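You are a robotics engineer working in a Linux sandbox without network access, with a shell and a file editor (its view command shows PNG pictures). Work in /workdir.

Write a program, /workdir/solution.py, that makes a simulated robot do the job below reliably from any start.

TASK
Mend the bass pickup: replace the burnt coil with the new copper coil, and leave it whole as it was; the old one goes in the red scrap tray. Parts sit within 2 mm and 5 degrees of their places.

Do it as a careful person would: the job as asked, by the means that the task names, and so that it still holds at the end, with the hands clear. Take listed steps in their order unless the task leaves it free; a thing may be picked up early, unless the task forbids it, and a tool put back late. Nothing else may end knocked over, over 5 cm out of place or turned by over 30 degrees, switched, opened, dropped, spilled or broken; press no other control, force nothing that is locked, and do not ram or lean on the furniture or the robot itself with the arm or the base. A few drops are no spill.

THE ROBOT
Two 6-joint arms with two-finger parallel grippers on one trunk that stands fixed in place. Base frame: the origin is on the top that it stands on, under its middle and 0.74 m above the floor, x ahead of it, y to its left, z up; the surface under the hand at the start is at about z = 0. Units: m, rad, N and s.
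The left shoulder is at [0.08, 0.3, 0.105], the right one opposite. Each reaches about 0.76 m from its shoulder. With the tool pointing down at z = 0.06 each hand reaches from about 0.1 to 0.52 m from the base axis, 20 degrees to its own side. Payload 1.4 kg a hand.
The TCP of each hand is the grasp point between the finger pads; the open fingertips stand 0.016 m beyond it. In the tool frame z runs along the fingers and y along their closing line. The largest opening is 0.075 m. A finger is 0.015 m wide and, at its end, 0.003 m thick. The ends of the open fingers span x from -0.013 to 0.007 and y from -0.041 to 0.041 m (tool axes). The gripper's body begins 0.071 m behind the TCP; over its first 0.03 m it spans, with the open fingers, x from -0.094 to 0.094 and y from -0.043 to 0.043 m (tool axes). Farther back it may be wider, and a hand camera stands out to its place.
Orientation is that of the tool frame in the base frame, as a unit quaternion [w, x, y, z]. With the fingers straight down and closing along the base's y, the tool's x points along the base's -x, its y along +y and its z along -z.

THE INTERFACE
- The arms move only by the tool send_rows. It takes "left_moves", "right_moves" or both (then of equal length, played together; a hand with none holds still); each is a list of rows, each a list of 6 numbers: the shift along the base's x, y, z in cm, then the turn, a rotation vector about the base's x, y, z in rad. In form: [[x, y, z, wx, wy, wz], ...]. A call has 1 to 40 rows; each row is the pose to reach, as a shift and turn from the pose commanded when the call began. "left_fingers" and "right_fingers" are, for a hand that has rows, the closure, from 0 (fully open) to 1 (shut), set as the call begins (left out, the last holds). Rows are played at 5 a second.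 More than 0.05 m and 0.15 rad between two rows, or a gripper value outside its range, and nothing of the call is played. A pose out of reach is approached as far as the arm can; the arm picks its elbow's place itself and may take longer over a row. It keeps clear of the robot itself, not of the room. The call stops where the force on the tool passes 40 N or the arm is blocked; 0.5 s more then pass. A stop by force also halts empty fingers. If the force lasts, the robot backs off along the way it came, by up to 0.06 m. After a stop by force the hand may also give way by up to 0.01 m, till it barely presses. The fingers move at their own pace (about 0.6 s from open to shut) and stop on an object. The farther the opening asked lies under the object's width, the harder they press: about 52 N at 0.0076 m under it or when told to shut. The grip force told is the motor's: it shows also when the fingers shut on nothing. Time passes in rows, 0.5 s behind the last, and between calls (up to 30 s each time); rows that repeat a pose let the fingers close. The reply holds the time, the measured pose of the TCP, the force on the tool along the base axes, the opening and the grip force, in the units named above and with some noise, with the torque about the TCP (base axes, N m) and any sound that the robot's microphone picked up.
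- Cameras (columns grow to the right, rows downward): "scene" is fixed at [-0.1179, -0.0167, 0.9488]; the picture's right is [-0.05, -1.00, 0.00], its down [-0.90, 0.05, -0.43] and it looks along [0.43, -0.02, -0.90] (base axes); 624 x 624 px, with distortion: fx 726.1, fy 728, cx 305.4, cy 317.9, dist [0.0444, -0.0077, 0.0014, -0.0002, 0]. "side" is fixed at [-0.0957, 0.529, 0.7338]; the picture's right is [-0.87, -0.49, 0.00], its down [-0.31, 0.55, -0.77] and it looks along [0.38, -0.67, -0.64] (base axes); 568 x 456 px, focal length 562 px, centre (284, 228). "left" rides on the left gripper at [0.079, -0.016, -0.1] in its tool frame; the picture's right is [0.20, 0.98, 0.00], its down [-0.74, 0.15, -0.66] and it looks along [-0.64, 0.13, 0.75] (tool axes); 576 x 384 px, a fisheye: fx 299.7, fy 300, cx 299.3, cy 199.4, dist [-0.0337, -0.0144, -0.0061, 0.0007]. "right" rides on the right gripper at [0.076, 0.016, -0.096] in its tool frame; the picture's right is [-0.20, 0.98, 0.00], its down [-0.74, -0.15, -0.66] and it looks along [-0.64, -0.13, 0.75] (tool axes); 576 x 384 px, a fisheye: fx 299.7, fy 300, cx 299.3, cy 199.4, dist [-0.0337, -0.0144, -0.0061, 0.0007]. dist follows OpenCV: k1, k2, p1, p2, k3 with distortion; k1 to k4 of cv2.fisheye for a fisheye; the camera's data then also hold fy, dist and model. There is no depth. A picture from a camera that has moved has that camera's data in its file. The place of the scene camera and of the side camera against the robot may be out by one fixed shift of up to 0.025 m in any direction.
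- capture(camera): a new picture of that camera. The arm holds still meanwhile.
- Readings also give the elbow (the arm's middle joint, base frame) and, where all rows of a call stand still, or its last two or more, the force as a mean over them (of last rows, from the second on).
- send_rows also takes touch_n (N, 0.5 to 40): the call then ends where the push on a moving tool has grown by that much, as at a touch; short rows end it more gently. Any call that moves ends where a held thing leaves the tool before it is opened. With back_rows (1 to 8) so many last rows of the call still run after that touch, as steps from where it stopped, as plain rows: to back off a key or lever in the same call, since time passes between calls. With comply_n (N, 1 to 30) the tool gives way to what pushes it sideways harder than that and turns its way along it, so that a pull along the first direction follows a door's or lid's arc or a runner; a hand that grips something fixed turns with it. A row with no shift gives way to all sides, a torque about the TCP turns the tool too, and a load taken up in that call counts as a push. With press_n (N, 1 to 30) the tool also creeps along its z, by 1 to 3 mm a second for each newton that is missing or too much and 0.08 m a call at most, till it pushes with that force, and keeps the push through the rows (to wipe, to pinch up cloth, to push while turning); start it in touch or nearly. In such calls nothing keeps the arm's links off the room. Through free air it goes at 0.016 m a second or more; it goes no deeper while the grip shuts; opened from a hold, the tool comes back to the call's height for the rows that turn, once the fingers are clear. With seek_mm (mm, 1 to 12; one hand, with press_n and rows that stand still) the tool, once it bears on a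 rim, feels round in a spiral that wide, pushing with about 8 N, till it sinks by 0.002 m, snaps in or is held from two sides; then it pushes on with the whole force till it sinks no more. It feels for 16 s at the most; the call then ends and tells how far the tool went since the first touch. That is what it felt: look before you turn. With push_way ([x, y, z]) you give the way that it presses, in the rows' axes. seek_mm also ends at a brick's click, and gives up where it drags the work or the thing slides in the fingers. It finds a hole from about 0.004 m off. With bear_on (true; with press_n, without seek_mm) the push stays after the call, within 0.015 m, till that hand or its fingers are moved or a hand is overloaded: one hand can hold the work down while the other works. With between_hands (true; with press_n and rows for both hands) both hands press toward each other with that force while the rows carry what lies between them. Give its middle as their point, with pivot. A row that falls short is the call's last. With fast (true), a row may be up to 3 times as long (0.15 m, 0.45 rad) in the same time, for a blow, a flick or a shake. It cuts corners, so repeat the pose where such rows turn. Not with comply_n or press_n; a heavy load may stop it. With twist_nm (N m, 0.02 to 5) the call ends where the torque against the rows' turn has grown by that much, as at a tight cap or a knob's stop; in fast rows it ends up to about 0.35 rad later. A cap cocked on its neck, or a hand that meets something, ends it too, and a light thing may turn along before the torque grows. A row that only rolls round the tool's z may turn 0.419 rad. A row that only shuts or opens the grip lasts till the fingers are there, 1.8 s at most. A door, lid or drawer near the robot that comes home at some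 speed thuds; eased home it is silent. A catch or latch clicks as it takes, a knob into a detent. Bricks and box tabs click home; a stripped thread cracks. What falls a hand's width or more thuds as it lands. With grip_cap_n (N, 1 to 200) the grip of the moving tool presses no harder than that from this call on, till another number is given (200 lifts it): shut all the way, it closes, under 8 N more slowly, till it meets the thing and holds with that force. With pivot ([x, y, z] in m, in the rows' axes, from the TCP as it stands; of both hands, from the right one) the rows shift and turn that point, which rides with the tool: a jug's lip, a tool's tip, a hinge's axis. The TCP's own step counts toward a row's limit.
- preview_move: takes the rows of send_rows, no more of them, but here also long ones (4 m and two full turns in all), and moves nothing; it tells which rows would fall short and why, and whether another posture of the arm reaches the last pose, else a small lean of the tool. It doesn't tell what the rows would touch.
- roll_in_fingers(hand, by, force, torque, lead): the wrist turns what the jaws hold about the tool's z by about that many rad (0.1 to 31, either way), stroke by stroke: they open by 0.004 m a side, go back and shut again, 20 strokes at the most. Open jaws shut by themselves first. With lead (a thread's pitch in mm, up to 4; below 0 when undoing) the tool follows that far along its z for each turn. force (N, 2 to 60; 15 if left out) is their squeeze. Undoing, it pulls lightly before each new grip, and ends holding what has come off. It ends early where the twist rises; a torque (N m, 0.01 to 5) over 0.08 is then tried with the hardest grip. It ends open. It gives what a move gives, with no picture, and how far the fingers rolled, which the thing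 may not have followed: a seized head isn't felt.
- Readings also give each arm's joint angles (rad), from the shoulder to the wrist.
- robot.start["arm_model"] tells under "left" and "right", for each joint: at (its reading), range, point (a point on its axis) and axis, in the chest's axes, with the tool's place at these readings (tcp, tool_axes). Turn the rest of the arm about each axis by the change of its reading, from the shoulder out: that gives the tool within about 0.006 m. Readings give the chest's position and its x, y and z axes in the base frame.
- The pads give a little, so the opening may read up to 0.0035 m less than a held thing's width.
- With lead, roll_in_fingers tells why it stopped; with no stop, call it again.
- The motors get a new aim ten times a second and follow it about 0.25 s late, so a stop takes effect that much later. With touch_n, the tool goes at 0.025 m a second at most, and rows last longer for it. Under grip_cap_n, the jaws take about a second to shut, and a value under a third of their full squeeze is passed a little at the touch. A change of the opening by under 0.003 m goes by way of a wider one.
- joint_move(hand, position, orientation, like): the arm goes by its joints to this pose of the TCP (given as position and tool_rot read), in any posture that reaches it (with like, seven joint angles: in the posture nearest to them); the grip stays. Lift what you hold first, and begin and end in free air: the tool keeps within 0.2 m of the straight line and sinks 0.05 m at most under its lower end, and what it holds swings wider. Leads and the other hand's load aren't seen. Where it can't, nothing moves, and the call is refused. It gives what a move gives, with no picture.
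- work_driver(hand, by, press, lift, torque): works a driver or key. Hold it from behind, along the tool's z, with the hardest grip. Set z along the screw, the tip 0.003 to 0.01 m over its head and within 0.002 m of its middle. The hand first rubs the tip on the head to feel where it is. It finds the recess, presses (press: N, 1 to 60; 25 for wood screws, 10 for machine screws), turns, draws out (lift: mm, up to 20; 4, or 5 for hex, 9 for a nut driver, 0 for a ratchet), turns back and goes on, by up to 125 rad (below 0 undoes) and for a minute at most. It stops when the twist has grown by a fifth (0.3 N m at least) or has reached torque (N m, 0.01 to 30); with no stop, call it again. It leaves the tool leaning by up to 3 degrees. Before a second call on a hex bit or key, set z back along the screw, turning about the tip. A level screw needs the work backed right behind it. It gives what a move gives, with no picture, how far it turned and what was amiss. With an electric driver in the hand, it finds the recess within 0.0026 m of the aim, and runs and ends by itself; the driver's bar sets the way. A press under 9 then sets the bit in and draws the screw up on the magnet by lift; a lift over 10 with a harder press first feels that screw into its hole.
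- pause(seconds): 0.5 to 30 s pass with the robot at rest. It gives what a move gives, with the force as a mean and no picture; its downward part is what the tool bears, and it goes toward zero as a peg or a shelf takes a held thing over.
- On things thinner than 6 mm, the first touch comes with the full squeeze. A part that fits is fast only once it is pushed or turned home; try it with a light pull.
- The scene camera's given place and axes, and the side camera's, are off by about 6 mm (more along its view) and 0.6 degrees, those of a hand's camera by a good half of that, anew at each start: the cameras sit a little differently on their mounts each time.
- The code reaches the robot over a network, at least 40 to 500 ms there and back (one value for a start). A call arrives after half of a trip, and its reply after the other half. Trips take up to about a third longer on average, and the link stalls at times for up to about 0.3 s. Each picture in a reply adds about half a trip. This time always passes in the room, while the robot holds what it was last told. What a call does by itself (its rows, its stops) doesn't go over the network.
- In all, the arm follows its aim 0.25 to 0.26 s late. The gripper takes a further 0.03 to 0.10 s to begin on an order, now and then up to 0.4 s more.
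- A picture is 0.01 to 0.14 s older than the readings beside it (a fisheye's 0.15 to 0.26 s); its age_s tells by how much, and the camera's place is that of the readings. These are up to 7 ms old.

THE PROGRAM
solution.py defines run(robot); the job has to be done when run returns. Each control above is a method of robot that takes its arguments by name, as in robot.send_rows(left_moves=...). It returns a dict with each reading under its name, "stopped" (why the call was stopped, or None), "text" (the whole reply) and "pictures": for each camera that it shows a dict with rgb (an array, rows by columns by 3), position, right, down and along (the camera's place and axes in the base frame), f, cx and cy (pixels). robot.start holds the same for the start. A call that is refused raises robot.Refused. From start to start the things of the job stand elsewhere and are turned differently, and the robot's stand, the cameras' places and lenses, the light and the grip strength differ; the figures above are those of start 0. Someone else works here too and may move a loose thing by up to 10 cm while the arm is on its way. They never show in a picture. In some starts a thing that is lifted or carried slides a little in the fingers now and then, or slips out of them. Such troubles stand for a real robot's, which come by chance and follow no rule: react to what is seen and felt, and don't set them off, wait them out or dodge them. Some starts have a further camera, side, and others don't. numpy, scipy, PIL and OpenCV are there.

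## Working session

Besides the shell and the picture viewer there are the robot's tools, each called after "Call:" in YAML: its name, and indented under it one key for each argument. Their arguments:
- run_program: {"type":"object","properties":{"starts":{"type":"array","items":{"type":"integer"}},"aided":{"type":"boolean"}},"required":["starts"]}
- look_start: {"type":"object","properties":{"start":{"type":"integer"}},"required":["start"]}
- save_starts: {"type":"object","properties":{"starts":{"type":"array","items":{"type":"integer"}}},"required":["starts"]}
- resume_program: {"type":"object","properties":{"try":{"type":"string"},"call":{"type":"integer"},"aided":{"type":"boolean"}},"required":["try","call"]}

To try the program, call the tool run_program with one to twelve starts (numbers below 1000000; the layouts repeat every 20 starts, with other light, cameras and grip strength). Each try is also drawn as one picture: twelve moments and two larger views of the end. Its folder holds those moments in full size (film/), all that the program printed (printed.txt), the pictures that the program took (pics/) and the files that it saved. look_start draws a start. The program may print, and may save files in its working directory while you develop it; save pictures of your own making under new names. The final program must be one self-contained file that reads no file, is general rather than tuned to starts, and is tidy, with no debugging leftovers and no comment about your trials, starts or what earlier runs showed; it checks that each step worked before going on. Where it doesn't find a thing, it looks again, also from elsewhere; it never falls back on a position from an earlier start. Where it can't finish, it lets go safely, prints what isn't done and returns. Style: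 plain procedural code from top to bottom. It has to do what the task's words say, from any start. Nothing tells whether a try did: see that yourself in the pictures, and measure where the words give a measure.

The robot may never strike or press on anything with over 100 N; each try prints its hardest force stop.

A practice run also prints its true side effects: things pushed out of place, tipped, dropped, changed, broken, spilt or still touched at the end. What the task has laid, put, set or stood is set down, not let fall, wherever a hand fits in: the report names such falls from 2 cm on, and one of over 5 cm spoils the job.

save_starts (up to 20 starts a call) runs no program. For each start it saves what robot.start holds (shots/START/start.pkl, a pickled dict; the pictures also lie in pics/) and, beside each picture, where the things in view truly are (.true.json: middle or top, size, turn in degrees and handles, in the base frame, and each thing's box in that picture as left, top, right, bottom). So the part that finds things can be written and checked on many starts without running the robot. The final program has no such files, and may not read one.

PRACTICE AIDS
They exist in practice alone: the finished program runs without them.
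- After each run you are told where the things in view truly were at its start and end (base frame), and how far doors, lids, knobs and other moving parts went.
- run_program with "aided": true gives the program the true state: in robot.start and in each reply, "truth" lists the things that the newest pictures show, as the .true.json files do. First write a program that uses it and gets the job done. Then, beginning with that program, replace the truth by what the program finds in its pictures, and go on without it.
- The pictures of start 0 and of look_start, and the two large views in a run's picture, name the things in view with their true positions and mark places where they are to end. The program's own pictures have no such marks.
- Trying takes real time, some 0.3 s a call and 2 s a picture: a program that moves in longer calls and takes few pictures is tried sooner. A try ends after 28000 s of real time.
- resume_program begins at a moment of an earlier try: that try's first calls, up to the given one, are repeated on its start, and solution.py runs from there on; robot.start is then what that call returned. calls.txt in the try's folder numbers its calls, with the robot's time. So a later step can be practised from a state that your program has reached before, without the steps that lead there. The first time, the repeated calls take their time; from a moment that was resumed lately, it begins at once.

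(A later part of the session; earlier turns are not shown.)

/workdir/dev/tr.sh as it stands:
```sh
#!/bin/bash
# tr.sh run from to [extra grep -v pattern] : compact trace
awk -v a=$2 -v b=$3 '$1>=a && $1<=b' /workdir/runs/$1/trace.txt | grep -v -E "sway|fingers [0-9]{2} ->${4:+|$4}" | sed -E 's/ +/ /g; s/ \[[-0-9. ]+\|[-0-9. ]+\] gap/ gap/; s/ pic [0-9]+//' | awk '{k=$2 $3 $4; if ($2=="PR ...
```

```bash
cd /workdir && W=140 dev/tr.sh 019_start41 72 134 "choose_grip|None [0-9/ ]*(true|$)|see white|see cover|see holder|top_dir|locate|take|see steel" | head -60
```

```text
 72 fingers 0 -> 20.2
 73 move (260.6 -121.2 77.3 h-90.9 t0.0) gap 20.2 t 144
 74 see burnt coil (260.7 -120.0 57.6 h-90.5 t1.3) rel[-1.34 0.16 57.75 | -0.0 1.1 0.4] grip[-1.34 -0.21 -19.43 | -0.0 1.1 0.6] true [269, -
 74 see burnt coil (261.1 -118.8 56.2 h-90.2 t2.3) rel[-2.46 0.55 56.29 | -0.1 2.2 0.7] grip[-2.47 0.18 -20.88 | -0.1 2.2 0.9] true [269, -1
 74 > scrap view
 74 INJECT burnt coil [-13. 106. 42.] [ 26. 0. -12.]
 75 move (356.9 -109.9 60.8 h-104.3 t26.2) gap 20.2 t 149
 77 move (355.6 -110.2 81.2 h-104.2 t25.9) gap 60.1 t 152
 78 fingers 0 -> 0.0
 81 move (386.5 -78.1 95.0 h-102.5 t0.0) gap 41.4 t 162
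 82 see burnt coil* (373.7 -105.6 0.0 h74.9 t0.0) 60/98 60/96 48/98 true [373, -108, 33] -104.0 0
 82 see burnt coil (364.8 -113.0 20.7 h-104.9 t5.3) 74/86/100 77/85/100 78/85/100 true [373, -108, 33] -104.0 0
 82 see burnt coil* (359.2 -111.2 19.3 h74.9 t36.0) 75/100 73/100 73/99 true [373, -108, 33] -104.0 0
 84 move (358.4 -137.1 95.0 h-104.9 t0.0) gap 41.4 t 176
 85 see burnt coil (366.8 -112.9 21.5 h-104.5 t2.9) 68/55/100 true [373, -108, 33] -104.0 0
 87 move (366.7 -113.1 68.4 h-104.5 t0.0) gap 41.4 t 180
 88 see burnt coil (363.9 -111.8 22.9 h-104.4 t2.0) 70/59/100 true [373, -108, 33] -104.0 0
 89 move (363.8 -112.0 55.9 h-104.4 t0.0) gap 41.4 t 182
 90 move (363.8 -112.0 42.2 h-104.4 t0.0) gap 41.4 t 183
 91 fingers 0 -> 25.6
 91 PRINT The burnt coil is not in the fingers.
 93 see burnt coil (363.3 -114.0 24.8 h-107.1 t1.1) 70/62/99 true [373, -110, 33] -107.0 0
 93 see burnt coil* (368.2 -112.6 22.7 h-107.1 t3.6) 49/89 true [373, -110, 33] -107.0 0
 95 move (355.9 -137.9 95.0 h-107.1 t0.0) gap 40.3 t 192
 96 see burnt coil (366.1 -115.6 22.6 h-107.3 t2.2) 70/57/100 true [373, -110, 33] -107.0 0
 98 move (365.9 -115.7 69.6 h-107.3 t0.0) gap 40.3 t 195
 99 see burnt coil (364.3 -113.4 23.0 h-107.0 t2.2) 71/59/100 true [373, -110, 33] -107.0 0
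100 move (364.1 -113.6 56.0 h-107.0 t0.0) gap 40.3 t 197
101 move (364.1 -113.6 42.3 h-107.0 t0.0) gap 40.3 t 198
102 fingers 0 -> 25.6
102 PRINT The burnt coil is not in the fingers.
104 see burnt coil (364.3 -113.9 24.5 h-109.5 t1.4) 69/60/99 true [374, -110, 33] -109.0 0
106 move (355.9 -137.4 95.0 h-109.5 t0.0) gap 41.4 t 206
107 see burnt coil (366.8 -116.5 22.8 h-109.7 t2.3) 67/59/100 true [374, -110, 33] -109.0 0
109 move (366.7 -116.6 69.8 h-109.7 t0.0) gap 41.4 t 210
110 see burnt coil (363.3 -117.5 29.3 h-108.6 t3.1) 51/42/99 true [374, -110, 33] -109.0 0
110 see burnt coil (375.9 -97.7 0.9 h-106.2 t0.2) 31/32/96 31/31/99 30/27/89 true [374, -110, 33] -109.0 0
111 see burnt coil (362.7 -117.9 29.5 h-108.8 t3.4) 49/44/99 true [374, -110, 33] -109.0 0
111 see burnt coil* (367.3 -117.2 21.1 h-110.1 t1.9) 60/95 true [374, -110, 33] -109.0 0
112 move (358.4 -140.1 95.0 h-109.7 t0.0) gap 41.4 t 214
113 see burnt coil (366.9 -116.3 22.6 h-109.8 t2.5) 69/59/100 true [374, -110, 33] -109.0 0
113 see burnt coil* (369.9 -119.3 20.8 h-110.3 t1.4) 66/94 true [374, -110, 33] -109.0 0
115 move (358.5 -139.9 95.0 h-109.8 t0.0) gap 41.4 t 218
116 see burnt coil (366.7 -115.0 21.8 h-109.7 t2.3) 69/58/100 true [374, -110, 33] -109.0 0
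118 move (366.6 -115.1 68.8 h-109.7 t0.0) gap 41.4 t 221
119 see burnt coil (365.4 -114.3 23.1 h-109.5 t2.2) 71/57/99 true [374, -110, 33] -109.0 0
120 move (365.2 -114.4 56.1 h-109.5 t0.0) gap 41.4 t 223
121 move (365.2 -114.4 42.4 h-109.5 t0.0) gap 41.4 t 225
123 fingers 0 -> 20.2
124 move (365.2 -114.4 62.4 h-109.5 t0.0) gap 20.2 t 233
125 see burnt coil (365.6 -115.2 41.2 h-109.2 t0.3) grip[0.09 0.14 -18.41 | -0.0 0.3 0.3] true [375, -111, 48] -109.0 1
125 see burnt coil (367.3 -112.7 38.1 h71.1 t2.0) grip[-2.84 0.96 -21.51 | -0.1 2.2 0.7] true [375, -111, 48] -109.0 1
125 > scrap view
126 move (304.3 40.3 64.0 h178.7 t0.0) gap 20.2 t 239
127 see scrap tray (327.4 39.0 0.2 h-1.5 t0.1) 82/100 38/79 37/69 true [339, 42, 13] -1.0 0
127 > set_down (327.4 39.0 4.0 h-1.5 t0.0)
128 move (325.5 40.1 37.6 h177.9 t2.2) gap 20.2 t 242
129 see burnt coil (328.5 39.7 20.2 h178.3 t0.9) grip[-1.44 0.51 -19.64 | -0.1 1.1 0.4] true [335, 44, 27] 179.0 2
129 see burnt coil (327.4 40.0 21.5 h178.3 t0.9) grip[-0.30 0.21 -18.42 | -0.1 1.1 0.4] true [335, 44, 27] 179.0 2
130 move (327.4 38.8 20.4 h-1.9 t1.1) gap 20.2 t 250
```

```bash
cd /workdir && wc -l src/* && cat src/a_head.py src/b_shapes.py
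```

```text
   67 src/a_head.py
  172 src/b_shapes.py
  252 src/c_vision.py
  169 src/d_arm.py
  368 src/e_look.py
  395 src/f_job.py
 1423 total
"""Mend the bass pickup.

The right hand lifts the cover, the white coil and the steel screen off the pole pins and
parks them, lays the burnt coil in the scrap tray, and stacks the copper coil, the screen,
the white coil and the cover back on the pins. Things are located by fitting their outlines
to the pictures, and every grasp and fit is steered and checked with the hand camera.

Lengths are in mm, angles in rad, poses are 4 x 4 matrices. A part's frame has its origin
under its middle, x along the row of holes (to a coil's round end) and z up.
"""
from types import SimpleNamespace

import cv2
import numpy as np
from scipy.ndimage import map_coordinates
from scipy.optimize import least_squares
from scipy.spatial import ConvexHull
from scipy.spatial.transform import Rotation

DEG = np.pi / 180
inv = np.linalg.inv
norm = np.linalg.norm


# ---------------------------------------------------------------- poses

def frame(shift=(0, 0, 0), turn=(0, 0, 0)):
    T = np.eye(4)
    T[:3, :3] = cv2.Rodrigues(np.array(turn, float))[0]
    T[:3, 3] = shift
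    return T


def level(x, y, z, heading):
    return frame((x, y, z), (0, 0, heading))


def turn_of(T):
    return Rotation.from_matrix(T[:3, :3]).as_rotvec()


def heading_of(T):
    return np.arctan2(T[1, 0], T[0, 0])


def tilt_of(T):
    return np.arccos(np.clip(T[2, 2], -1, 1))


def offset_of(A, B):
    """Shift and turn that lead from A to B, in the axes of A."""
    D = inv(A) @ B
    return np.r_[D[:3, 3], turn_of(D)]


def apply(T, points):
    return np.asarray(points, float) @ T[:3, :3].T + T[:3, 3]


def wrap(angle):
    return (angle + np.pi) % (2 * np.pi) - np.pi


OVER = frame(turn=(np.pi, 0, 0))        # a level frame -> the tool pointing down, and back
END_FOR_END = frame(turn=(0, 0, np.pi))


# ---------------------------------------------------------------- shapes
# An outline is a table of points on level edges, with the columns: place (3), outward
# direction (3), height of the wall under the edge, whether the wall's foot counts where the
# wall is seen (a silhouette), and the step in colour from outside to inside (3, 0 if unknown).

HOLES = np.array([-28.5, -9.5, 9.5, 28.5])
SEAT = 25.0                             # top of the base plate
PIN_TOP = 52.0
TRAY_FLOOR = 4.0
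BLOCK = (84.55, 34.75, 20.9)            # half length, half width, height


def edge_rows(places, outward, wall, silhouette, step):
    outward = np.broadcast_to(outward, places.shape)
    return np.hstack([places, outward, np.tile([wall, silhouette, *step], (len(places), 1))])


def straight(a, b, z, outward, spacing, wall=0, silhouette=0, step=(0, 0, 0)):
    n = max(2, int(norm(np.subtract(b, a)) / spacing))
    places = np.linspace([*a, z], [*b, z], n + 2)[1:-1]
    return edge_rows(places, [*outward, 0], wall, silhouette, step)


def curve(x, y, z, radius, first, last, n, wall=0):
    angles = np.linspace(first, last, 2 * n + 1)[1::2] * DEG
    outward = np.column_stack([np.cos(angles), np.sin(angles), 0 * angles])
    return edge_rows([x, y, z] + radius * outward, outward, wall, 0, (0, 0, 0))


def long_sides(x0, x1, half, z, spacing, **kind):
    return [straight((x0, s * half), (x1, s * half), z, (0, s), spacing, **kind) for s in (1, -1)]


def short_sides(x0, x1, half, z, spacing, **kind):
    return [straight((x, -half), (x, half), z, (s, 0), spacing, **kind) for x, s in ((x0, -1), (x1, 1))]


def hole_rims(radius, z):
    return [curve(x, 0, z, radius, 0, 360, 18) for x in HOLES]


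def box_points(x0, x1, half, z0, z1):
    return np.array([(x, y, z) for x in np.linspace(x0, x1, 7) for y in (-half, half) for z in (z0, z1)])


def coil_outline(half, height, corner, hole):
    a, b = corner - 43, half - corner
    return np.vstack(long_sides(a, 43 - half, half, height, 3, wall=height) + hole_rims(hole, height) + [
        curve(43 - half, 0, height, half, -90, 90, 22, height),
        straight((-43, -b), (-43, b), height, (-1, 0), 1.2, height),
        curve(a, b, height, corner, 90, 180, 6, height),
        curve(a, -b, height, corner, 180, 270, 6, height)])


def cover_outline():
    a, b, z = 46.4, 13.18, 27.5
    return np.vstack(long_sides(-a, a, b, z, 3, wall=z) + short_sides(-a, a, b, z, 1.5, wall=z)
                     + short_sides(-a, a, b, z, 1.5, wall=z, silhouette=1) + hole_rims(3.3, z))


def hollow_outline():
    """The cover upside down shows the edge from its rim to its dark inside."""
    a, b, z, inward = 44.6, 11.4, 27.5, (-0.45, -0.5, -0.7)
    return np.vstack(long_sides(-a, a, b, z, 2, step=inward) + short_sides(-a, a, b, z, 1, step=inward)
                     + short_sides(-46.4, 46.4, b, z, 2, wall=z, silhouette=1))


def screen_outline():
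    sheet = dict(wall=1, silhouette=1)
    holes = np.vstack(hole_rims(3.33, 1))
    holes[:, 3:6] *= -1
    holes[:, 6:8] = 0.8, 1
    return np.vstack([holes] + short_sides(-42.95, 42.95, 10.85, 1, 1, **sheet)
                     + long_sides(-43, -36, 10.85, 1, 1.1, **sheet) + long_sides(36, 43, 10.85, 1, 1.1, **sheet)
                     + long_sides(-34, 34, 9.6, 7, 3, step=(-0.58, -0.58, -0.58)) + long_sides(-34, 34, 10.85, 7, 6))


def holder_outline():
    a, b, z = BLOCK
    wood = dict(wall=z - 1.15, silhouette=1, step=(0.9, 0.2, -0.4))
    plate = dict(wall=3, silhouette=1, step=(-0.8, -0.55, -0.2))
    brass = dict(wall=2, silhouette=1, step=(0.7, 0.7, 0.1))
    rows = long_sides(-a, a, b, z, 3.5, **wood) + short_sides(-a, a, b, z, 2, **wood)
    rows += long_sides(-55.5, 55.5, 13.5, SEAT, 3, **plate) + short_sides(-55.5, 55.5, 13.5, SEAT, 0.6, **plate)
    for s in (1, -1):
        rows.append(straight((s * 51.1, -8.5), (s * 51.1, 8.5), 28.55, (-s, 0), 0.8, **brass))
    rows = np.vstack(rows)
    return rows[(np.abs(np.abs(rows[:, 0]) - 55.5) > 0.1) | (np.abs(rows[:, 1]) > 9.8)]


def tray_outline():
    a, b, z, corner = 58.3, 33.4, 25.5, 11.3
    rows = long_sides(-a, a, b + corner, z, 4) + short_sides(-a - corner, a + corner, b, z, 3)
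    rows += [curve(a * x, b * y, z, corner, first, first + 90, 8)
             for x, y, first in ((1, 1, 0), (-1, 1, 90), (-1, -1, 180), (1, -1, 270))]
    return np.vstack(rows)


def form(outline, length, width, height, face, bite=0, keyed=False, toppled=False, sideways=False):
    """A thing in one attitude.

    face is the height of the plane that shows best from above, bite how far the fingertips reach
    below the top, and keyed whether its two ends differ.
    """
    return dict(outline=outline, length=length, width=width, height=height, face=face, bite=bite, keyed=keyed,
                toppled=toppled, sideways=sideways, body=box_points(-length / 2, length / 2, width / 2, 0, height))


def on_side(length, width, height, rounding):
    """A part that lies on its side, with its ends rounded off."""
    a, b = length / 2, width / 2
    flank = (2 * rounding - a, a - 2 * rounding, b, height, 2)
    rows = long_sides(*flank, wall=height) + long_sides(*flank, wall=height, silhouette=1)
    rows += short_sides(rounding / 9 - a, a - rounding / 9, b, height - rounding, 1, wall=height - 2 * rounding, silhouette=1)
    return form(np.vstack(rows), length, width, height, height, 0.4 * height, toppled=True, sideways=True)


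def pickup_part(name, seat, *attitudes):
    """seat is the height of its foot on the pins; the first attitude is the upright one."""
    return SimpleNamespace(name=name, seat=seat, attitudes=attitudes, **attitudes[0])


def set_attitude(part, attitude):
    vars(part).update(attitude)


HOLDER = SimpleNamespace(name="holder", **form(holder_outline(), 2 * BLOCK[0], 2 * BLOCK[1], BLOCK[2], BLOCK[2]))
TRAY = SimpleNamespace(name="scrap tray", **form(tray_outline(), 140, 90, 26, 26))
COIL = form(coil_outline(10.7, 11, 6, 3.45), 86, 21, 11, 11, 7.7, True), on_side(86, 11, 21, 4.5)
BURNT = pickup_part("burnt coil", SEAT, *COIL)
COPPER = pickup_part("copper coil", SEAT, *COIL)
SCREEN = pickup_part("steel screen", SEAT + 11, form(screen_outline(), 86, 21.7, 7, 1, 4.7), on_side(86, 7, 21.7, 0))
WHITE = pickup_part("white coil", SEAT + 12, form(coil_outline(9.1, 13, 4, 3.45), 86, 18, 13, 13, 5, True),
                    on_side(86, 13, 18, 4))
COVER = pickup_part("cover", SEAT, form(cover_outline(), 92.8, 26.4, 27.5, 27.5, 16), on_side(92.8, 27.5, 26.4, 0),
                    form(hollow_outline(), 92.8, 26.4, 27.5, 27.5, 11, toppled=True))
PINS = [box_points(x - 3, x + 3, 3, SEAT, PIN_TOP) for x in HOLES]
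HOLDER_BODIES = [HOLDER.body, box_points(-72, 72, 13.5, 0, SEAT), *PINS]
TRAY_BODIES = [box_points(-70, 70, 45, 0, TRAY_FLOOR)] + [
    wall * side for wall in (box_points(66, 70, 45, 0, 26), box_points(-70, 70, 2, 0, 26) + [0, 43, 0])
    for side in ([1, 1, 1], [-1, -1, 1])]

# Corners of a finger as the hand camera sees it: tool x, y beyond half the opening, tool z.
FINGER = np.array([[7.13, 24.53, -53.13], [7.22, 7.5, -12.46], [6.87, 2.71, 15.66], [4.49, 0.36, 17.69],
                   [-8.8, -0.4, 9.92], [-53.09, 2.44, -39.92]])
FINGERTIP = 16.0


def finger_points(side, gap, spacing=1.5):
    """Points along one finger's silhouette, each with the direction of its edge."""
    corners = (FINGER + [0, gap / 2, 0]) * [1, side, 1]
    places, ways = [], []
    for a, b in zip(corners, corners[1:]):
        n = max(3, int(norm(b - a) / spacing))
        places.append(a + np.linspace(0.14, 0.86, n)[:, None] * (b - a))
        ways.append(np.tile(side * (b - a) / norm(b - a), (n, 1)))
    return np.vstack(places), np.vstack(ways)


def finger_bodies(gap):
    base = [[7, 0, -60], [7, 28, -62], [-30, 0, -60]]
    lower = np.vstack([FINGER[1:5], [[7, 0, -12], [-25, 0, -12]]])
    upper = np.vstack([FINGER[[0, 1, 5]], base, [[7, 0, -12], [-25, 0, -12]]])
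    return [(corners + [0, gap / 2, 0]) * [1, side, 1] for corners in (lower, upper) for side in (1, -1)]


def hand_points(gap):
    """Points on the underside of the fingers and of the gripper's body."""
    points = [(x, side * (gap / 2 + y), z) for z, thick in ((16, 3), (2, 5), (-12, 7.5), (-33, 16), (-53, 25))
              for x in np.linspace(0.8 * z - 22, 7, 6) for y in (0, thick) for side in (1, -1)]
    return np.array(points + [(x, y, z) for x in np.linspace(-94, 94, 20) for y in (-43, 0, 43) for z in (-71, -86, -101)])
```

```bash
cd /workdir && cat src/c_vision.py
```

```text
# ---------------------------------------------------------------- pictures

def given_place(picture):
    axes = np.column_stack([picture["right"], picture["down"], picture["along"]])
    return frame(np.array(picture["position"]) * 1000, Rotation.from_matrix(axes).as_rotvec())


def new_view(picture, place):
    """A picture made ready for measuring; place is the camera's pose."""
    rgb = cv2.GaussianBlur(picture["rgb"].astype(np.float32), (3, 3), 0.45)
    height, width = rgb.shape[:2]
    view = SimpleNamespace(rgb=rgb, place=place, size=np.array([width, height]),
                           focal=np.array([picture["f"], picture.get("fy", picture["f"])]),
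                           centre=np.array([picture["cx"], picture["cy"]]),
                           fisheye=picture.get("model") == "fisheye",
                           dist=np.r_[picture.get("dist", []), np.zeros(5)], hidden=[])
    rows = slice(0, height // 2) if view.fisheye else slice(height // 4, 3 * height // 4)
    pixels = rgb[rows, width // 6:5 * width // 6].reshape(-1, 3)[::5] + 4
    grey = pixels[(np.abs(np.log(pixels[:, 0] / pixels[:, 2])) < 0.35) & (pixels[:, 1] > 55)]
    view.table = np.median(grey if len(grey) > 50 else pixels, axis=0)
    return view


def project(view, points, pose=np.eye(4)):
    """Pixels of points given in the frame of pose."""
    P = apply(inv(view.place) @ pose, points)
    k = view.dist
    if view.fisheye:
        r = np.hypot(P[..., :1], P[..., 1:2]) + 1e-9
        t = np.minimum(np.arctan2(r, P[..., 2:]), 1.45)
        flat = P[..., :2] / r * t * (1 + k[0] * t**2 + k[1] * t**4 + k[2] * t**6 + k[3] * t**8)
    else:
        flat = np.clip(P[..., :2] / np.maximum(P[..., 2:], 1), -1.5, 1.5)
        x, y = flat[..., :1], flat[..., 1:]
        r2 = x * x + y * y
        flat = flat * (1 + k[0] * r2 + k[1] * r2**2 + k[4] * r2**3) + np.concatenate(
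            [2 * k[2] * x * y + k[3] * (r2 + 2 * x * x), k[2] * (r2 + 2 * y * y) + 2 * k[3] * x * y], -1)
    return flat * view.focal + view.centre


def clear_at(view, pixels, bodies=()):
    """Which pixels lie in the picture and behind none of the convex bodies."""
    mask = np.zeros(view.size[::-1], np.uint8)
    for body in view.hidden + list(bodies):
        hull = cv2.convexHull(project(view, body).astype(np.float32)).round().astype(np.int32)
        cv2.fillConvexPoly(mask, hull, 1)
        cv2.polylines(mask, [hull], True, 1, 4)
    cell = np.clip(pixels.round().astype(int), 0, view.size - 1)
    inside = ((pixels > 3) & (pixels < view.size - 4)).all(-1)
    if view.fisheye:
        inside &= norm(pixels - view.centre, axis=-1) < 0.9 * view.focal[0]
    return inside & (mask[cell[..., 1], cell[..., 0]] == 0)


def colours_at(view, pixels):
    pixels = pixels.astype(np.float32)
    return cv2.remap(view.rgb, pixels[..., 0], pixels[..., 1], cv2.INTER_LINEAR, borderMode=cv2.BORDER_REPLICATE)


def ramp(value, zero, one):
    return np.clip((value - zero) / (one - zero), 0, 1)


def likeness(view, colours, thing):
    """From 0 to 1, how much colours look like the thing (the bare table for None)."""
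    relative = np.log((np.maximum(colours, 0) + 4) / view.table)
    light = relative[..., 1]
    red, blue = relative[..., 0] - light, relative[..., 2] - light
    if thing is HOLDER:
        return ramp(red - blue, 0.3, 0.5) * ramp(red, 0.55, 0.42) * ramp(light, -0.7, -0.4)
    if thing is TRAY:
        return ramp(red, 0.5, 0.75) * ramp(blue, -0.38, -0.25)
    if thing is COPPER:
        return ramp(red, 0.42, 0.56) * ramp(blue, -0.22, -0.36)
    if thing is COVER:
        return ramp(blue - red, 0.1, 0.3)
    if thing is BURNT:
        return ramp(light, -0.45, -0.75) * ramp(red - blue, 0.08, 0.25) * ramp(red, 0.8, 0.6)
    if thing is WHITE:
        return ramp(light + 4 * (red - blue), 0.15, 0.45) * ramp(red - blue, 0.45, 0.33) * ramp(light, -0.8, -0.5)
    if thing is SCREEN:
        return ramp(red - blue, -0.03, 0.04) * ramp(red - blue, 0.4, 0.25) * ramp(light, -1.2, -0.9) * ramp(light, 0.65, 0.42)
    return ramp(np.hypot(red, blue), 0.16, 0.09) * ramp(np.abs(light + 0.08), 0.5, 0.33)


def seen_points(view, outline, pose):
    """Outline points as seen from the camera: the foot of a wall that faces it is its silhouette."""
    eye = (inv(pose) @ view.place)[:3, 3]
    points = outline[:, :3].copy()
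    facing = ((eye - points) * outline[:, 3:6]).sum(1) > 0
    points[:, 2] -= outline[:, 6] * outline[:, 7] * facing
    return points, facing


def edge_offsets(view, pixels, normals, steps, reach, hue=0):
    """Distance along each normal to the nearest strong edge, and its strength; hue stresses a change of tint."""
    along = np.arange(-reach - 1, reach + 1.1, 0.5)
    tangents = normals[:, ::-1] * [-1, 1]
    at = (pixels[:, None, None] + along[:, None, None] * normals[:, None, None]
          + np.array([-0.7, 0.7])[:, None] * tangents[:, None, None])
    profile = np.stack([map_coordinates(view.rgb[..., c], [at[..., 1], at[..., 0]], order=3, prefilter=False)
                        for c in range(3)], -1).mean(2)
    fall = (profile[:, :-2] - profile[:, 2:]) * 100 / view.table[1]
    contrast = np.hypot(norm(fall, axis=2), hue * (fall[..., 0] - fall[..., 2]))
    strength = np.where(steps.any(1)[:, None], (fall * steps[:, None]).sum(2), contrast)
    before, here, after = strength[:, :-2], strength[:, 1:-1], strength[:, 2:]
    along = along[2:-2]
    merit = np.where((here >= before) & (here > after) & (here > 0), here, 0) ** 0.7 * np.exp(-(along / reach) ** 2)
    best = np.arange(len(pixels)), merit.argmax(1)
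    bend = np.minimum(before[best] - 2 * here[best] + after[best], -1e-6)
    fine = np.clip(0.25 * (before[best] - after[best]) / bend, -0.25, 0.25)
    return along[best[1]] + fine, np.where(merit[best] > 0, here[best], 0)


def measure_edges(view, thing, pose, bodies, reach):
    """Visible outline points of a thing, the pixels of their edges, the normals and the weights."""
    outline = thing.outline
    points, facing = seen_points(view, outline, pose)
    pixels = project(view, points, pose)
    way = project(view, points + 0.1 * np.cross([0, 0, 1], outline[:, 3:6]), pose) - pixels
    normals = way[:, ::-1] * [-1, 1] / (norm(way, axis=1)[:, None] + 1e-12)
    outward = project(view, points + 0.1 * outline[:, 3:6], pose) - pixels
    normals *= np.sign((normals * outward).sum(1))[:, None]
    wall = ((project(view, points - outline[:, 6:7] * [0, 0, 1], pose) - pixels) * normals).sum(1)
    sliver = facing & (outline[:, 7] == 0) & (wall > 0.6) & (wall < 3)
    use = clear_at(view, pixels, bodies) & ~sliver
    if use.sum() < 12:
        return None
    offsets, strength = edge_offsets(view, pixels[use], normals[use], outline[use, 8:], reach, 3 if thing is SCREEN else 0)
    return points[use], pixels[use] + offsets[:, None] * normals[use], normals[use], ramp(strength, 2, 12)


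def fit_pose(view, thing, pose, expected, spread, bodies=(), reaches=(5, 3, 2, 1.5)):
    """Pose at which a thing's outline lies on the picture's edges, and the share of it that does.

    spread tells how far (6 shifts and turns) the pose may lie from the expected one.
    """
    nudges = np.diag([0.02] * 3 + [0.0004] * 3)
    for reach in reaches:
        found = measure_edges(view, thing, pose, bodies, reach)
        if found is None:
            return pose, 0.0
        points, pixels, normals, weights = found
        for _ in range(3):
            miss, *moved = [((project(view, points, pose @ frame(d[:3], d[3:])) - pixels) * normals).sum(1)
                            for d in [np.zeros(6), *nudges]]
            slope = (np.array(moved) - miss).T / nudges.diagonal()
            weight = weights / (1 + (miss / (0.3 * reach)) ** 2) ** 2 / (0.45 * reach) ** 2
            change = -np.linalg.solve(slope.T @ (slope * weight[:, None]) + np.diag(1 / spread**2),
                                      slope.T @ (weight * miss) + offset_of(expected, pose) / spread**2)
            pose = pose @ frame(change[:3], change[3:])
    good = np.exp(-(miss / 0.8) ** 4) * ramp(weights, 0, 0.2)
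    return pose, float(good.sum() / max(len(good), 0.4 * len(thing.outline)))


def plan_view(view, centre, half, z, cell, bodies=()):
    """The picture laid flat on the level plane at height z: colours, and where they are valid."""
    steps = np.arange(-half, half + 1) * cell
    x, y = np.meshgrid(centre[0] + steps, centre[1] + steps)
    pixels = project(view, np.stack([x, y, np.full_like(x, z)], -1))
    return colours_at(view, pixels), clear_at(view, pixels, bodies)


def stencil(view, thing, pose, half, cell):
    """What a thing looks like in a plan view: edge directions, and its colour against its surroundings."""
    eye, z = view.place[:3, 3], pose[2, 3] + thing.face
    points = apply(pose, seen_points(view, thing.outline, pose)[0])
    flat = eye + (points - eye) * ((z - eye[2]) / (points[:, 2] - eye[2]))[:, None]
    cells = np.clip(((flat[:, :2] - pose[:2, 3]) / cell).round().astype(int) + half, 0, 2 * half)
    angles = 2 * (np.arctan2(thing.outline[:, 4], thing.outline[:, 3]) + heading_of(pose))
    marks = np.zeros((2 * half + 1, 2 * half + 1, 3), np.float32)
    np.add.at(marks, (cells[:, 1], cells[:, 0]), np.column_stack([np.cos(angles), np.sin(angles), 0 * angles]))
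    marks /= len(cells)
    steps = np.arange(-half, half + 1) * cell
    x, y = np.abs(np.tensordot(pose[:2, :2].T, np.meshgrid(steps, steps), 1))
    beyond = np.maximum(x - thing.length / 2, y - thing.width / 2)
    inner, outer = beyond < -1.5, (beyond > 1.5) & (beyond < 8)
    if thing is HOLDER:
        inner &= (x > 58) | (y > 15)
    marks[..., 2] = inner / inner.sum() - 0.5 * outer / outer.sum()
    return marks


def search(view, thing, centre, radius, headings, z=0.0, bodies=(), count=6):
    """The likeliest level poses of a thing with its foot at height z, the best first."""
    cell = 1.0 if view.fisheye and radius < 60 else 1.6
    half, free = int((np.hypot(thing.length, thing.width) / 2 + 12) / cell), int(radius / cell) + 1
    colours, valid = plan_view(view, centre, half + free, z + thing.face, cell, bodies)
    logs = cv2.GaussianBlur(np.log(colours + 25), (0, 0), 0.7)
    gx, gy = cv2.Sobel(logs, -1, 1, 0) / 8, cv2.Sobel(logs, -1, 0, 1) / 8
    cos2, sin2, power = (gx * gx - gy * gy).sum(2), (2 * gx * gy).sum(2), (gx * gx + gy * gy).sum(2)
    layers = np.dstack([cos2 / (power + 0.0015), sin2 / (power + 0.0015), likeness(view, colours, thing)])
    layers = cv2.GaussianBlur((layers * valid[..., None]).astype(np.float32), (0, 0), 0.7)
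    scores = np.array([cv2.matchTemplate(layers, stencil(view, thing, level(*centre[:2], z, heading), half, cell),
                                         cv2.TM_CCORR) for heading in headings])
    best, which = scores.max(0), scores.argmax(0)
    poses = []
    for _ in range(count):
        row, column = np.unravel_index(best.argmax(), best.shape)
        if best[row, column] > 0.2:
            poses.append(level(centre[0] + (column - free) * cell, centre[1] + (row - free) * cell,
                               z, headings[which[row, column]]))
        cv2.circle(best, (int(column), int(row)), int(max(4, radius / 8) / cell), -1, -1)
    return poses


def colour_share(view, thing, pose, bodies=()):
    """How much of the visible top of a thing has its colour."""
    y = 0.36 * thing.width if thing is HOLDER else 0.27 * thing.width
    points = [[(x, side * y, thing.face) for x in np.linspace(-0.44, 0.44, 19) * thing.length] for side in (1, -1)]
    pixels = project(view, points, pose)
    clear = clear_at(view, pixels, bodies)
    return float(likeness(view, colours_at(view, pixels), thing)[clear].mean()) if clear.sum() > 5 else 0.0


def shows_holes(view, pose, lines):
    """Whether a part's row of dark holes is seen along one of the lines (y, z) in the frame of pose."""
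    along = np.arange(-38, 39.0)
    points = [[(x + shift, y, z) for x in along] for shift in range(-6, 7, 2) for y, z in lines]
    light = colours_at(view, project(view, points, pose)).sum(-1)
    return (np.corrcoef(np.abs(along[:, None] - HOLES).min(1) < 3, light)[0, 1:] < -0.55).any()


def fit_mount(view, gap, given):
    """The hand camera's true pose on the tool, from the fingers' silhouettes, and the share that fits."""
    points, ways = map(np.vstack, zip(finger_points(1, gap), finger_points(-1, gap)))
    view.place = given
    pixels = project(view, points)
    way = project(view, points + 0.1 * ways) - pixels
    normals = way[:, ::-1] * [-1, 1] / norm(way, axis=1)[:, None]
    gy, gx = np.gradient(cv2.GaussianBlur(np.log(view.rgb.mean(2) + 10), (0, 0), 2))
    shifts = np.stack(np.meshgrid(*[np.arange(-15, 15.1, 1.2)] * 3), -1).reshape(-1, 3)
    u, v = np.clip(project(view, points[::2] - shifts[:, None]).round().astype(int), 0, view.size - 1).T
    rise = np.clip(gx[v, u] * normals[::2, :1] + gy[v, u] * normals[::2, 1:], -0.05, 0.08).mean(0)
    change = np.r_[shifts[rise.argmax()], 0, 0, 0]
    spread = np.array([5, 5, 5, 0.2 * DEG, 0.2 * DEG, 0.2 * DEG])

    def seen(change):
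        view.place = frame(change[:3]) @ given @ frame(turn=change[3:])
        return project(view, points)

    for reach in (5, 3, 2):
        pixels = seen(change)
        offsets, strength = edge_offsets(view, pixels, normals, np.full(points.shape, -0.58), reach)
        pixels += offsets[:, None] * normals
        weights = ramp(strength, 2, 12)
        change = least_squares(lambda c: np.r_[((seen(c) - pixels) * normals).sum(1) * weights / 0.4, c / spread],
                               change, loss="soft_l1", x_scale=spread).x
    miss = ((seen(change) - pixels) * normals).sum(1)
    return view.place, float(np.mean((np.abs(miss) < 0.7) & (weights > 0.1)))
```

```bash
cd /workdir && cat src/d_arm.py
```

```text
# ---------------------------------------------------------------- the arm
# Friction makes each joint stop short of its command by its "play", so commands lead by that much.

JOINTS = [0, 1, 3, 4, 5, 6]             # the readings list one more joint, which never turns
GRIP_FORCE = 20
arm = SimpleNamespace()


def kinematics(joints):
    """Pose of the tool at these joint angles, and its Jacobian."""
    T, lines = frame(arm.chest), []
    for axis, point, angle in zip(arm.axes, arm.points, joints - arm.zero):
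        lines.append((T[:3, :3] @ axis, apply(T, point)))
        T = T @ frame(point, axis * angle) @ frame(-point)
    T = T @ arm.tcp
    axes, points = np.array(lines).transpose(1, 0, 2)
    return T, np.hstack([np.cross(axes, T[:3, 3] - points), axes]).T


def step_between(A, B):
    """Shift and turn from A to B in the base's axes."""
    return np.r_[B[:3, 3] - A[:3, 3], turn_of(B @ inv(A))]


def solve(pose, joints):
    for _ in range(30):
        T, jacobian = kinematics(joints)
        change = np.linalg.lstsq(jacobian, step_between(T, pose), rcond=None)[0]
        joints = joints + change / max(1, np.abs(change).max() / 0.3)
        if np.abs(change).max() < 1e-5:
            break
    return joints


def tool_at(joints):
    """Where the tool truly is at these readings."""
    return kinematics(joints + arm.offsets)[0]


def swing_to(place):
    """The direction from the arm's base to a place."""
    return np.arctan2(place[1] - arm.points[0, 1], place[0] - arm.points[0, 0])


def joints_for(pose):
    """Readings at which the tool truly is at a pose that points downward."""
    swing = swing_to(pose[:2, 3])
    return solve(pose, np.array([swing, 0.2, 1.6, 1.35, np.pi / 2, wrap(swing + np.pi - heading_of(pose))])) - arm.offsets


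def reachable(pose, margin=0):
    joints = joints_for(pose)
    return (norm(step_between(tool_at(joints), pose)) < 0.1
            and (joints > arm.limits[:, 0] + margin).all() and (joints < arm.limits[:, 1] - margin).all())


def read(reply):
    w, x, y, z = reply["right_tool_rot"]
    pose = frame(np.array(reply["right_position"]) * 1000, Rotation.from_quat([x, y, z, w]).as_rotvec())
    arm.joints = solve(pose, np.array(reply["right_joint angles"])[JOINTS])
    arm.tool = tool_at(arm.joints)
    arm.gap = reply["right_finger_gap"] * 1000
    arm.stopped = reply["stopped"] or any("out of reach" in key for key in reply)


def start_arm(robot):
    model = robot.start["arm_model"]["right"]
    arm.robot = robot
    arm.chest = np.array(robot.start["chest position"]) * 1000
    arm.zero = np.array(model["at"])[JOINTS]
    arm.axes = np.array(model["axis"])[JOINTS]
    arm.axes /= norm(arm.axes, axis=1)[:, None]
    arm.points = np.array(model["point"])[JOINTS] * 1000
    arm.limits = np.array(model["range"])[JOINTS] + [0.04, -0.04]
    arm.tcp = frame(np.array(model["tcp"]) * 1000, Rotation.from_matrix(np.array(model["tool_axes"]).T).as_rotvec())
    arm.offsets = np.zeros(6)
    arm.play = np.array([7, 19, 18, 12, 12, 16]) / 1000
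    arm.doubt = np.full(6, 0.5)
    read(robot.start)
    arm.command = arm.joints.copy()


def rows_for(start, path):
    """The rows that lead from one joint command through others, with turns that run on past half a circle."""
    start, rows, last = kinematics(start)[0], [], np.zeros(3)
    for joints in path:
        step = step_between(start, kinematics(joints)[0])
        turn = step[3:]
        last = turn * (1 - 2 * np.pi / norm(turn)) if norm(turn - last) > np.pi else turn
        rows.append([*(step[:3] / 10).tolist(), *last.tolist()])
    return rows


def send(commands, **options):
    """Play a list of joint commands, in steps that a row can take."""
    steps = [arm.command]
    for joints in commands:
        size = step_between(kinematics(steps[-1])[0], kinematics(joints)[0])
        count = int(max(norm(size[:3]) / 42, norm(size[3:]) / 0.135)) + 1
        steps.extend(np.linspace(steps[-1], joints, count + 1)[1:])
    for first in range(0, len(steps) - 1, 40):
        read(arm.robot.send_rows(right_moves=rows_for(steps[first], steps[first + 1:first + 41]), **options))
        if arm.stopped:
            arm.command, arm.doubt = arm.joints.copy(), np.ones(6)
            return
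    arm.command = steps[-1].copy()


def follow(path, learn=True, **options):
    """Lead the joints along a list of joint angles; in free air, learn their play from the result."""
    commands, reached, side, run = [], arm.joints, np.zeros(6), np.zeros(6)
    for joints in path:
        moving = np.abs(joints - reached) > 0.0012
        way = np.where(moving, np.sign(joints - reached), side)
        run = np.where(way == side, run, 0) + np.abs(joints - reached) * moving
        reached, side = np.where(moving, joints, reached), way
        commands.append(joints + side * arm.play)
    send(commands, **options)
    if learn and not arm.stopped:
        clear = run > 0.012
        surprise = np.clip(arm.command - arm.joints - side * arm.play, -0.025, 0.025) * clear
        arm.command -= arm.doubt * surprise
        arm.play = np.clip(arm.play + 0.1 * (1 - arm.doubt) * side * surprise, 0.003, 0.035)
        arm.doubt = np.where(clear, np.maximum(0.15, arm.doubt / (1 + arm.doubt)), arm.doubt)


def path_through(poses, pace=20):
    """Joint angles that lead the tool through these poses, about pace mm apart."""
    path = [arm.joints]
    for pose in poses:
        start, end = path[-1], joints_for(pose)
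        count = int(max(norm(pose[:3, 3] - tool_at(start)[:3, 3]) / pace, np.abs(end - start).max() / 0.12)) + 1
        path.extend(np.linspace(start, end, count + 1)[1:])
    return [np.clip(joints, *arm.limits.T) for joints in path[1:]]


def glide(goal, pace=10, **options):
    """A short, straight move."""
    path = path_through([goal], pace)
    follow(path + path[-1:], **options)


def sway(poses):
    """Go through poses and come to rest at the last while rocking the joints, which undoes their friction.

    The joints rock against each other, so the tool hardly moves and gives way easily.
    """
    path = [joints_for(pose) for pose in poses] + [joints_for(poses[-1])] * 6
    excess = np.r_[np.full(len(poses), 0.004), np.linspace(0.003, -0.006, 6)]
    rocked = [joints + (-1) ** k * np.array([1, 1, -1, 1, 1, 1]) * (arm.play + extra)
              for k, (joints, extra) in enumerate(zip(path, excess))]
    send([*np.repeat(rocked, 2, axis=0), path[-1]])


def settle(goal, tolerance):
    """Bring the tool to a pose nearby in free air, to within tolerance at the ends of a part."""
    for _ in range(3):
        miss = offset_of(goal, arm.tool)
        if norm([*miss[:2], 0.7 * miss[2], 30 * miss[5]]) < tolerance:
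            return
        sway([goal])
        if not arm.stopped:
            arm.command, arm.doubt = arm.joints.copy(), np.full(6, 0.15)


def set_fingers(opening):
    send([arm.command] * 2, right_fingers=float(np.clip(1 - opening / 75, 0, 1)), grip_cap_n=GRIP_FORCE)
```

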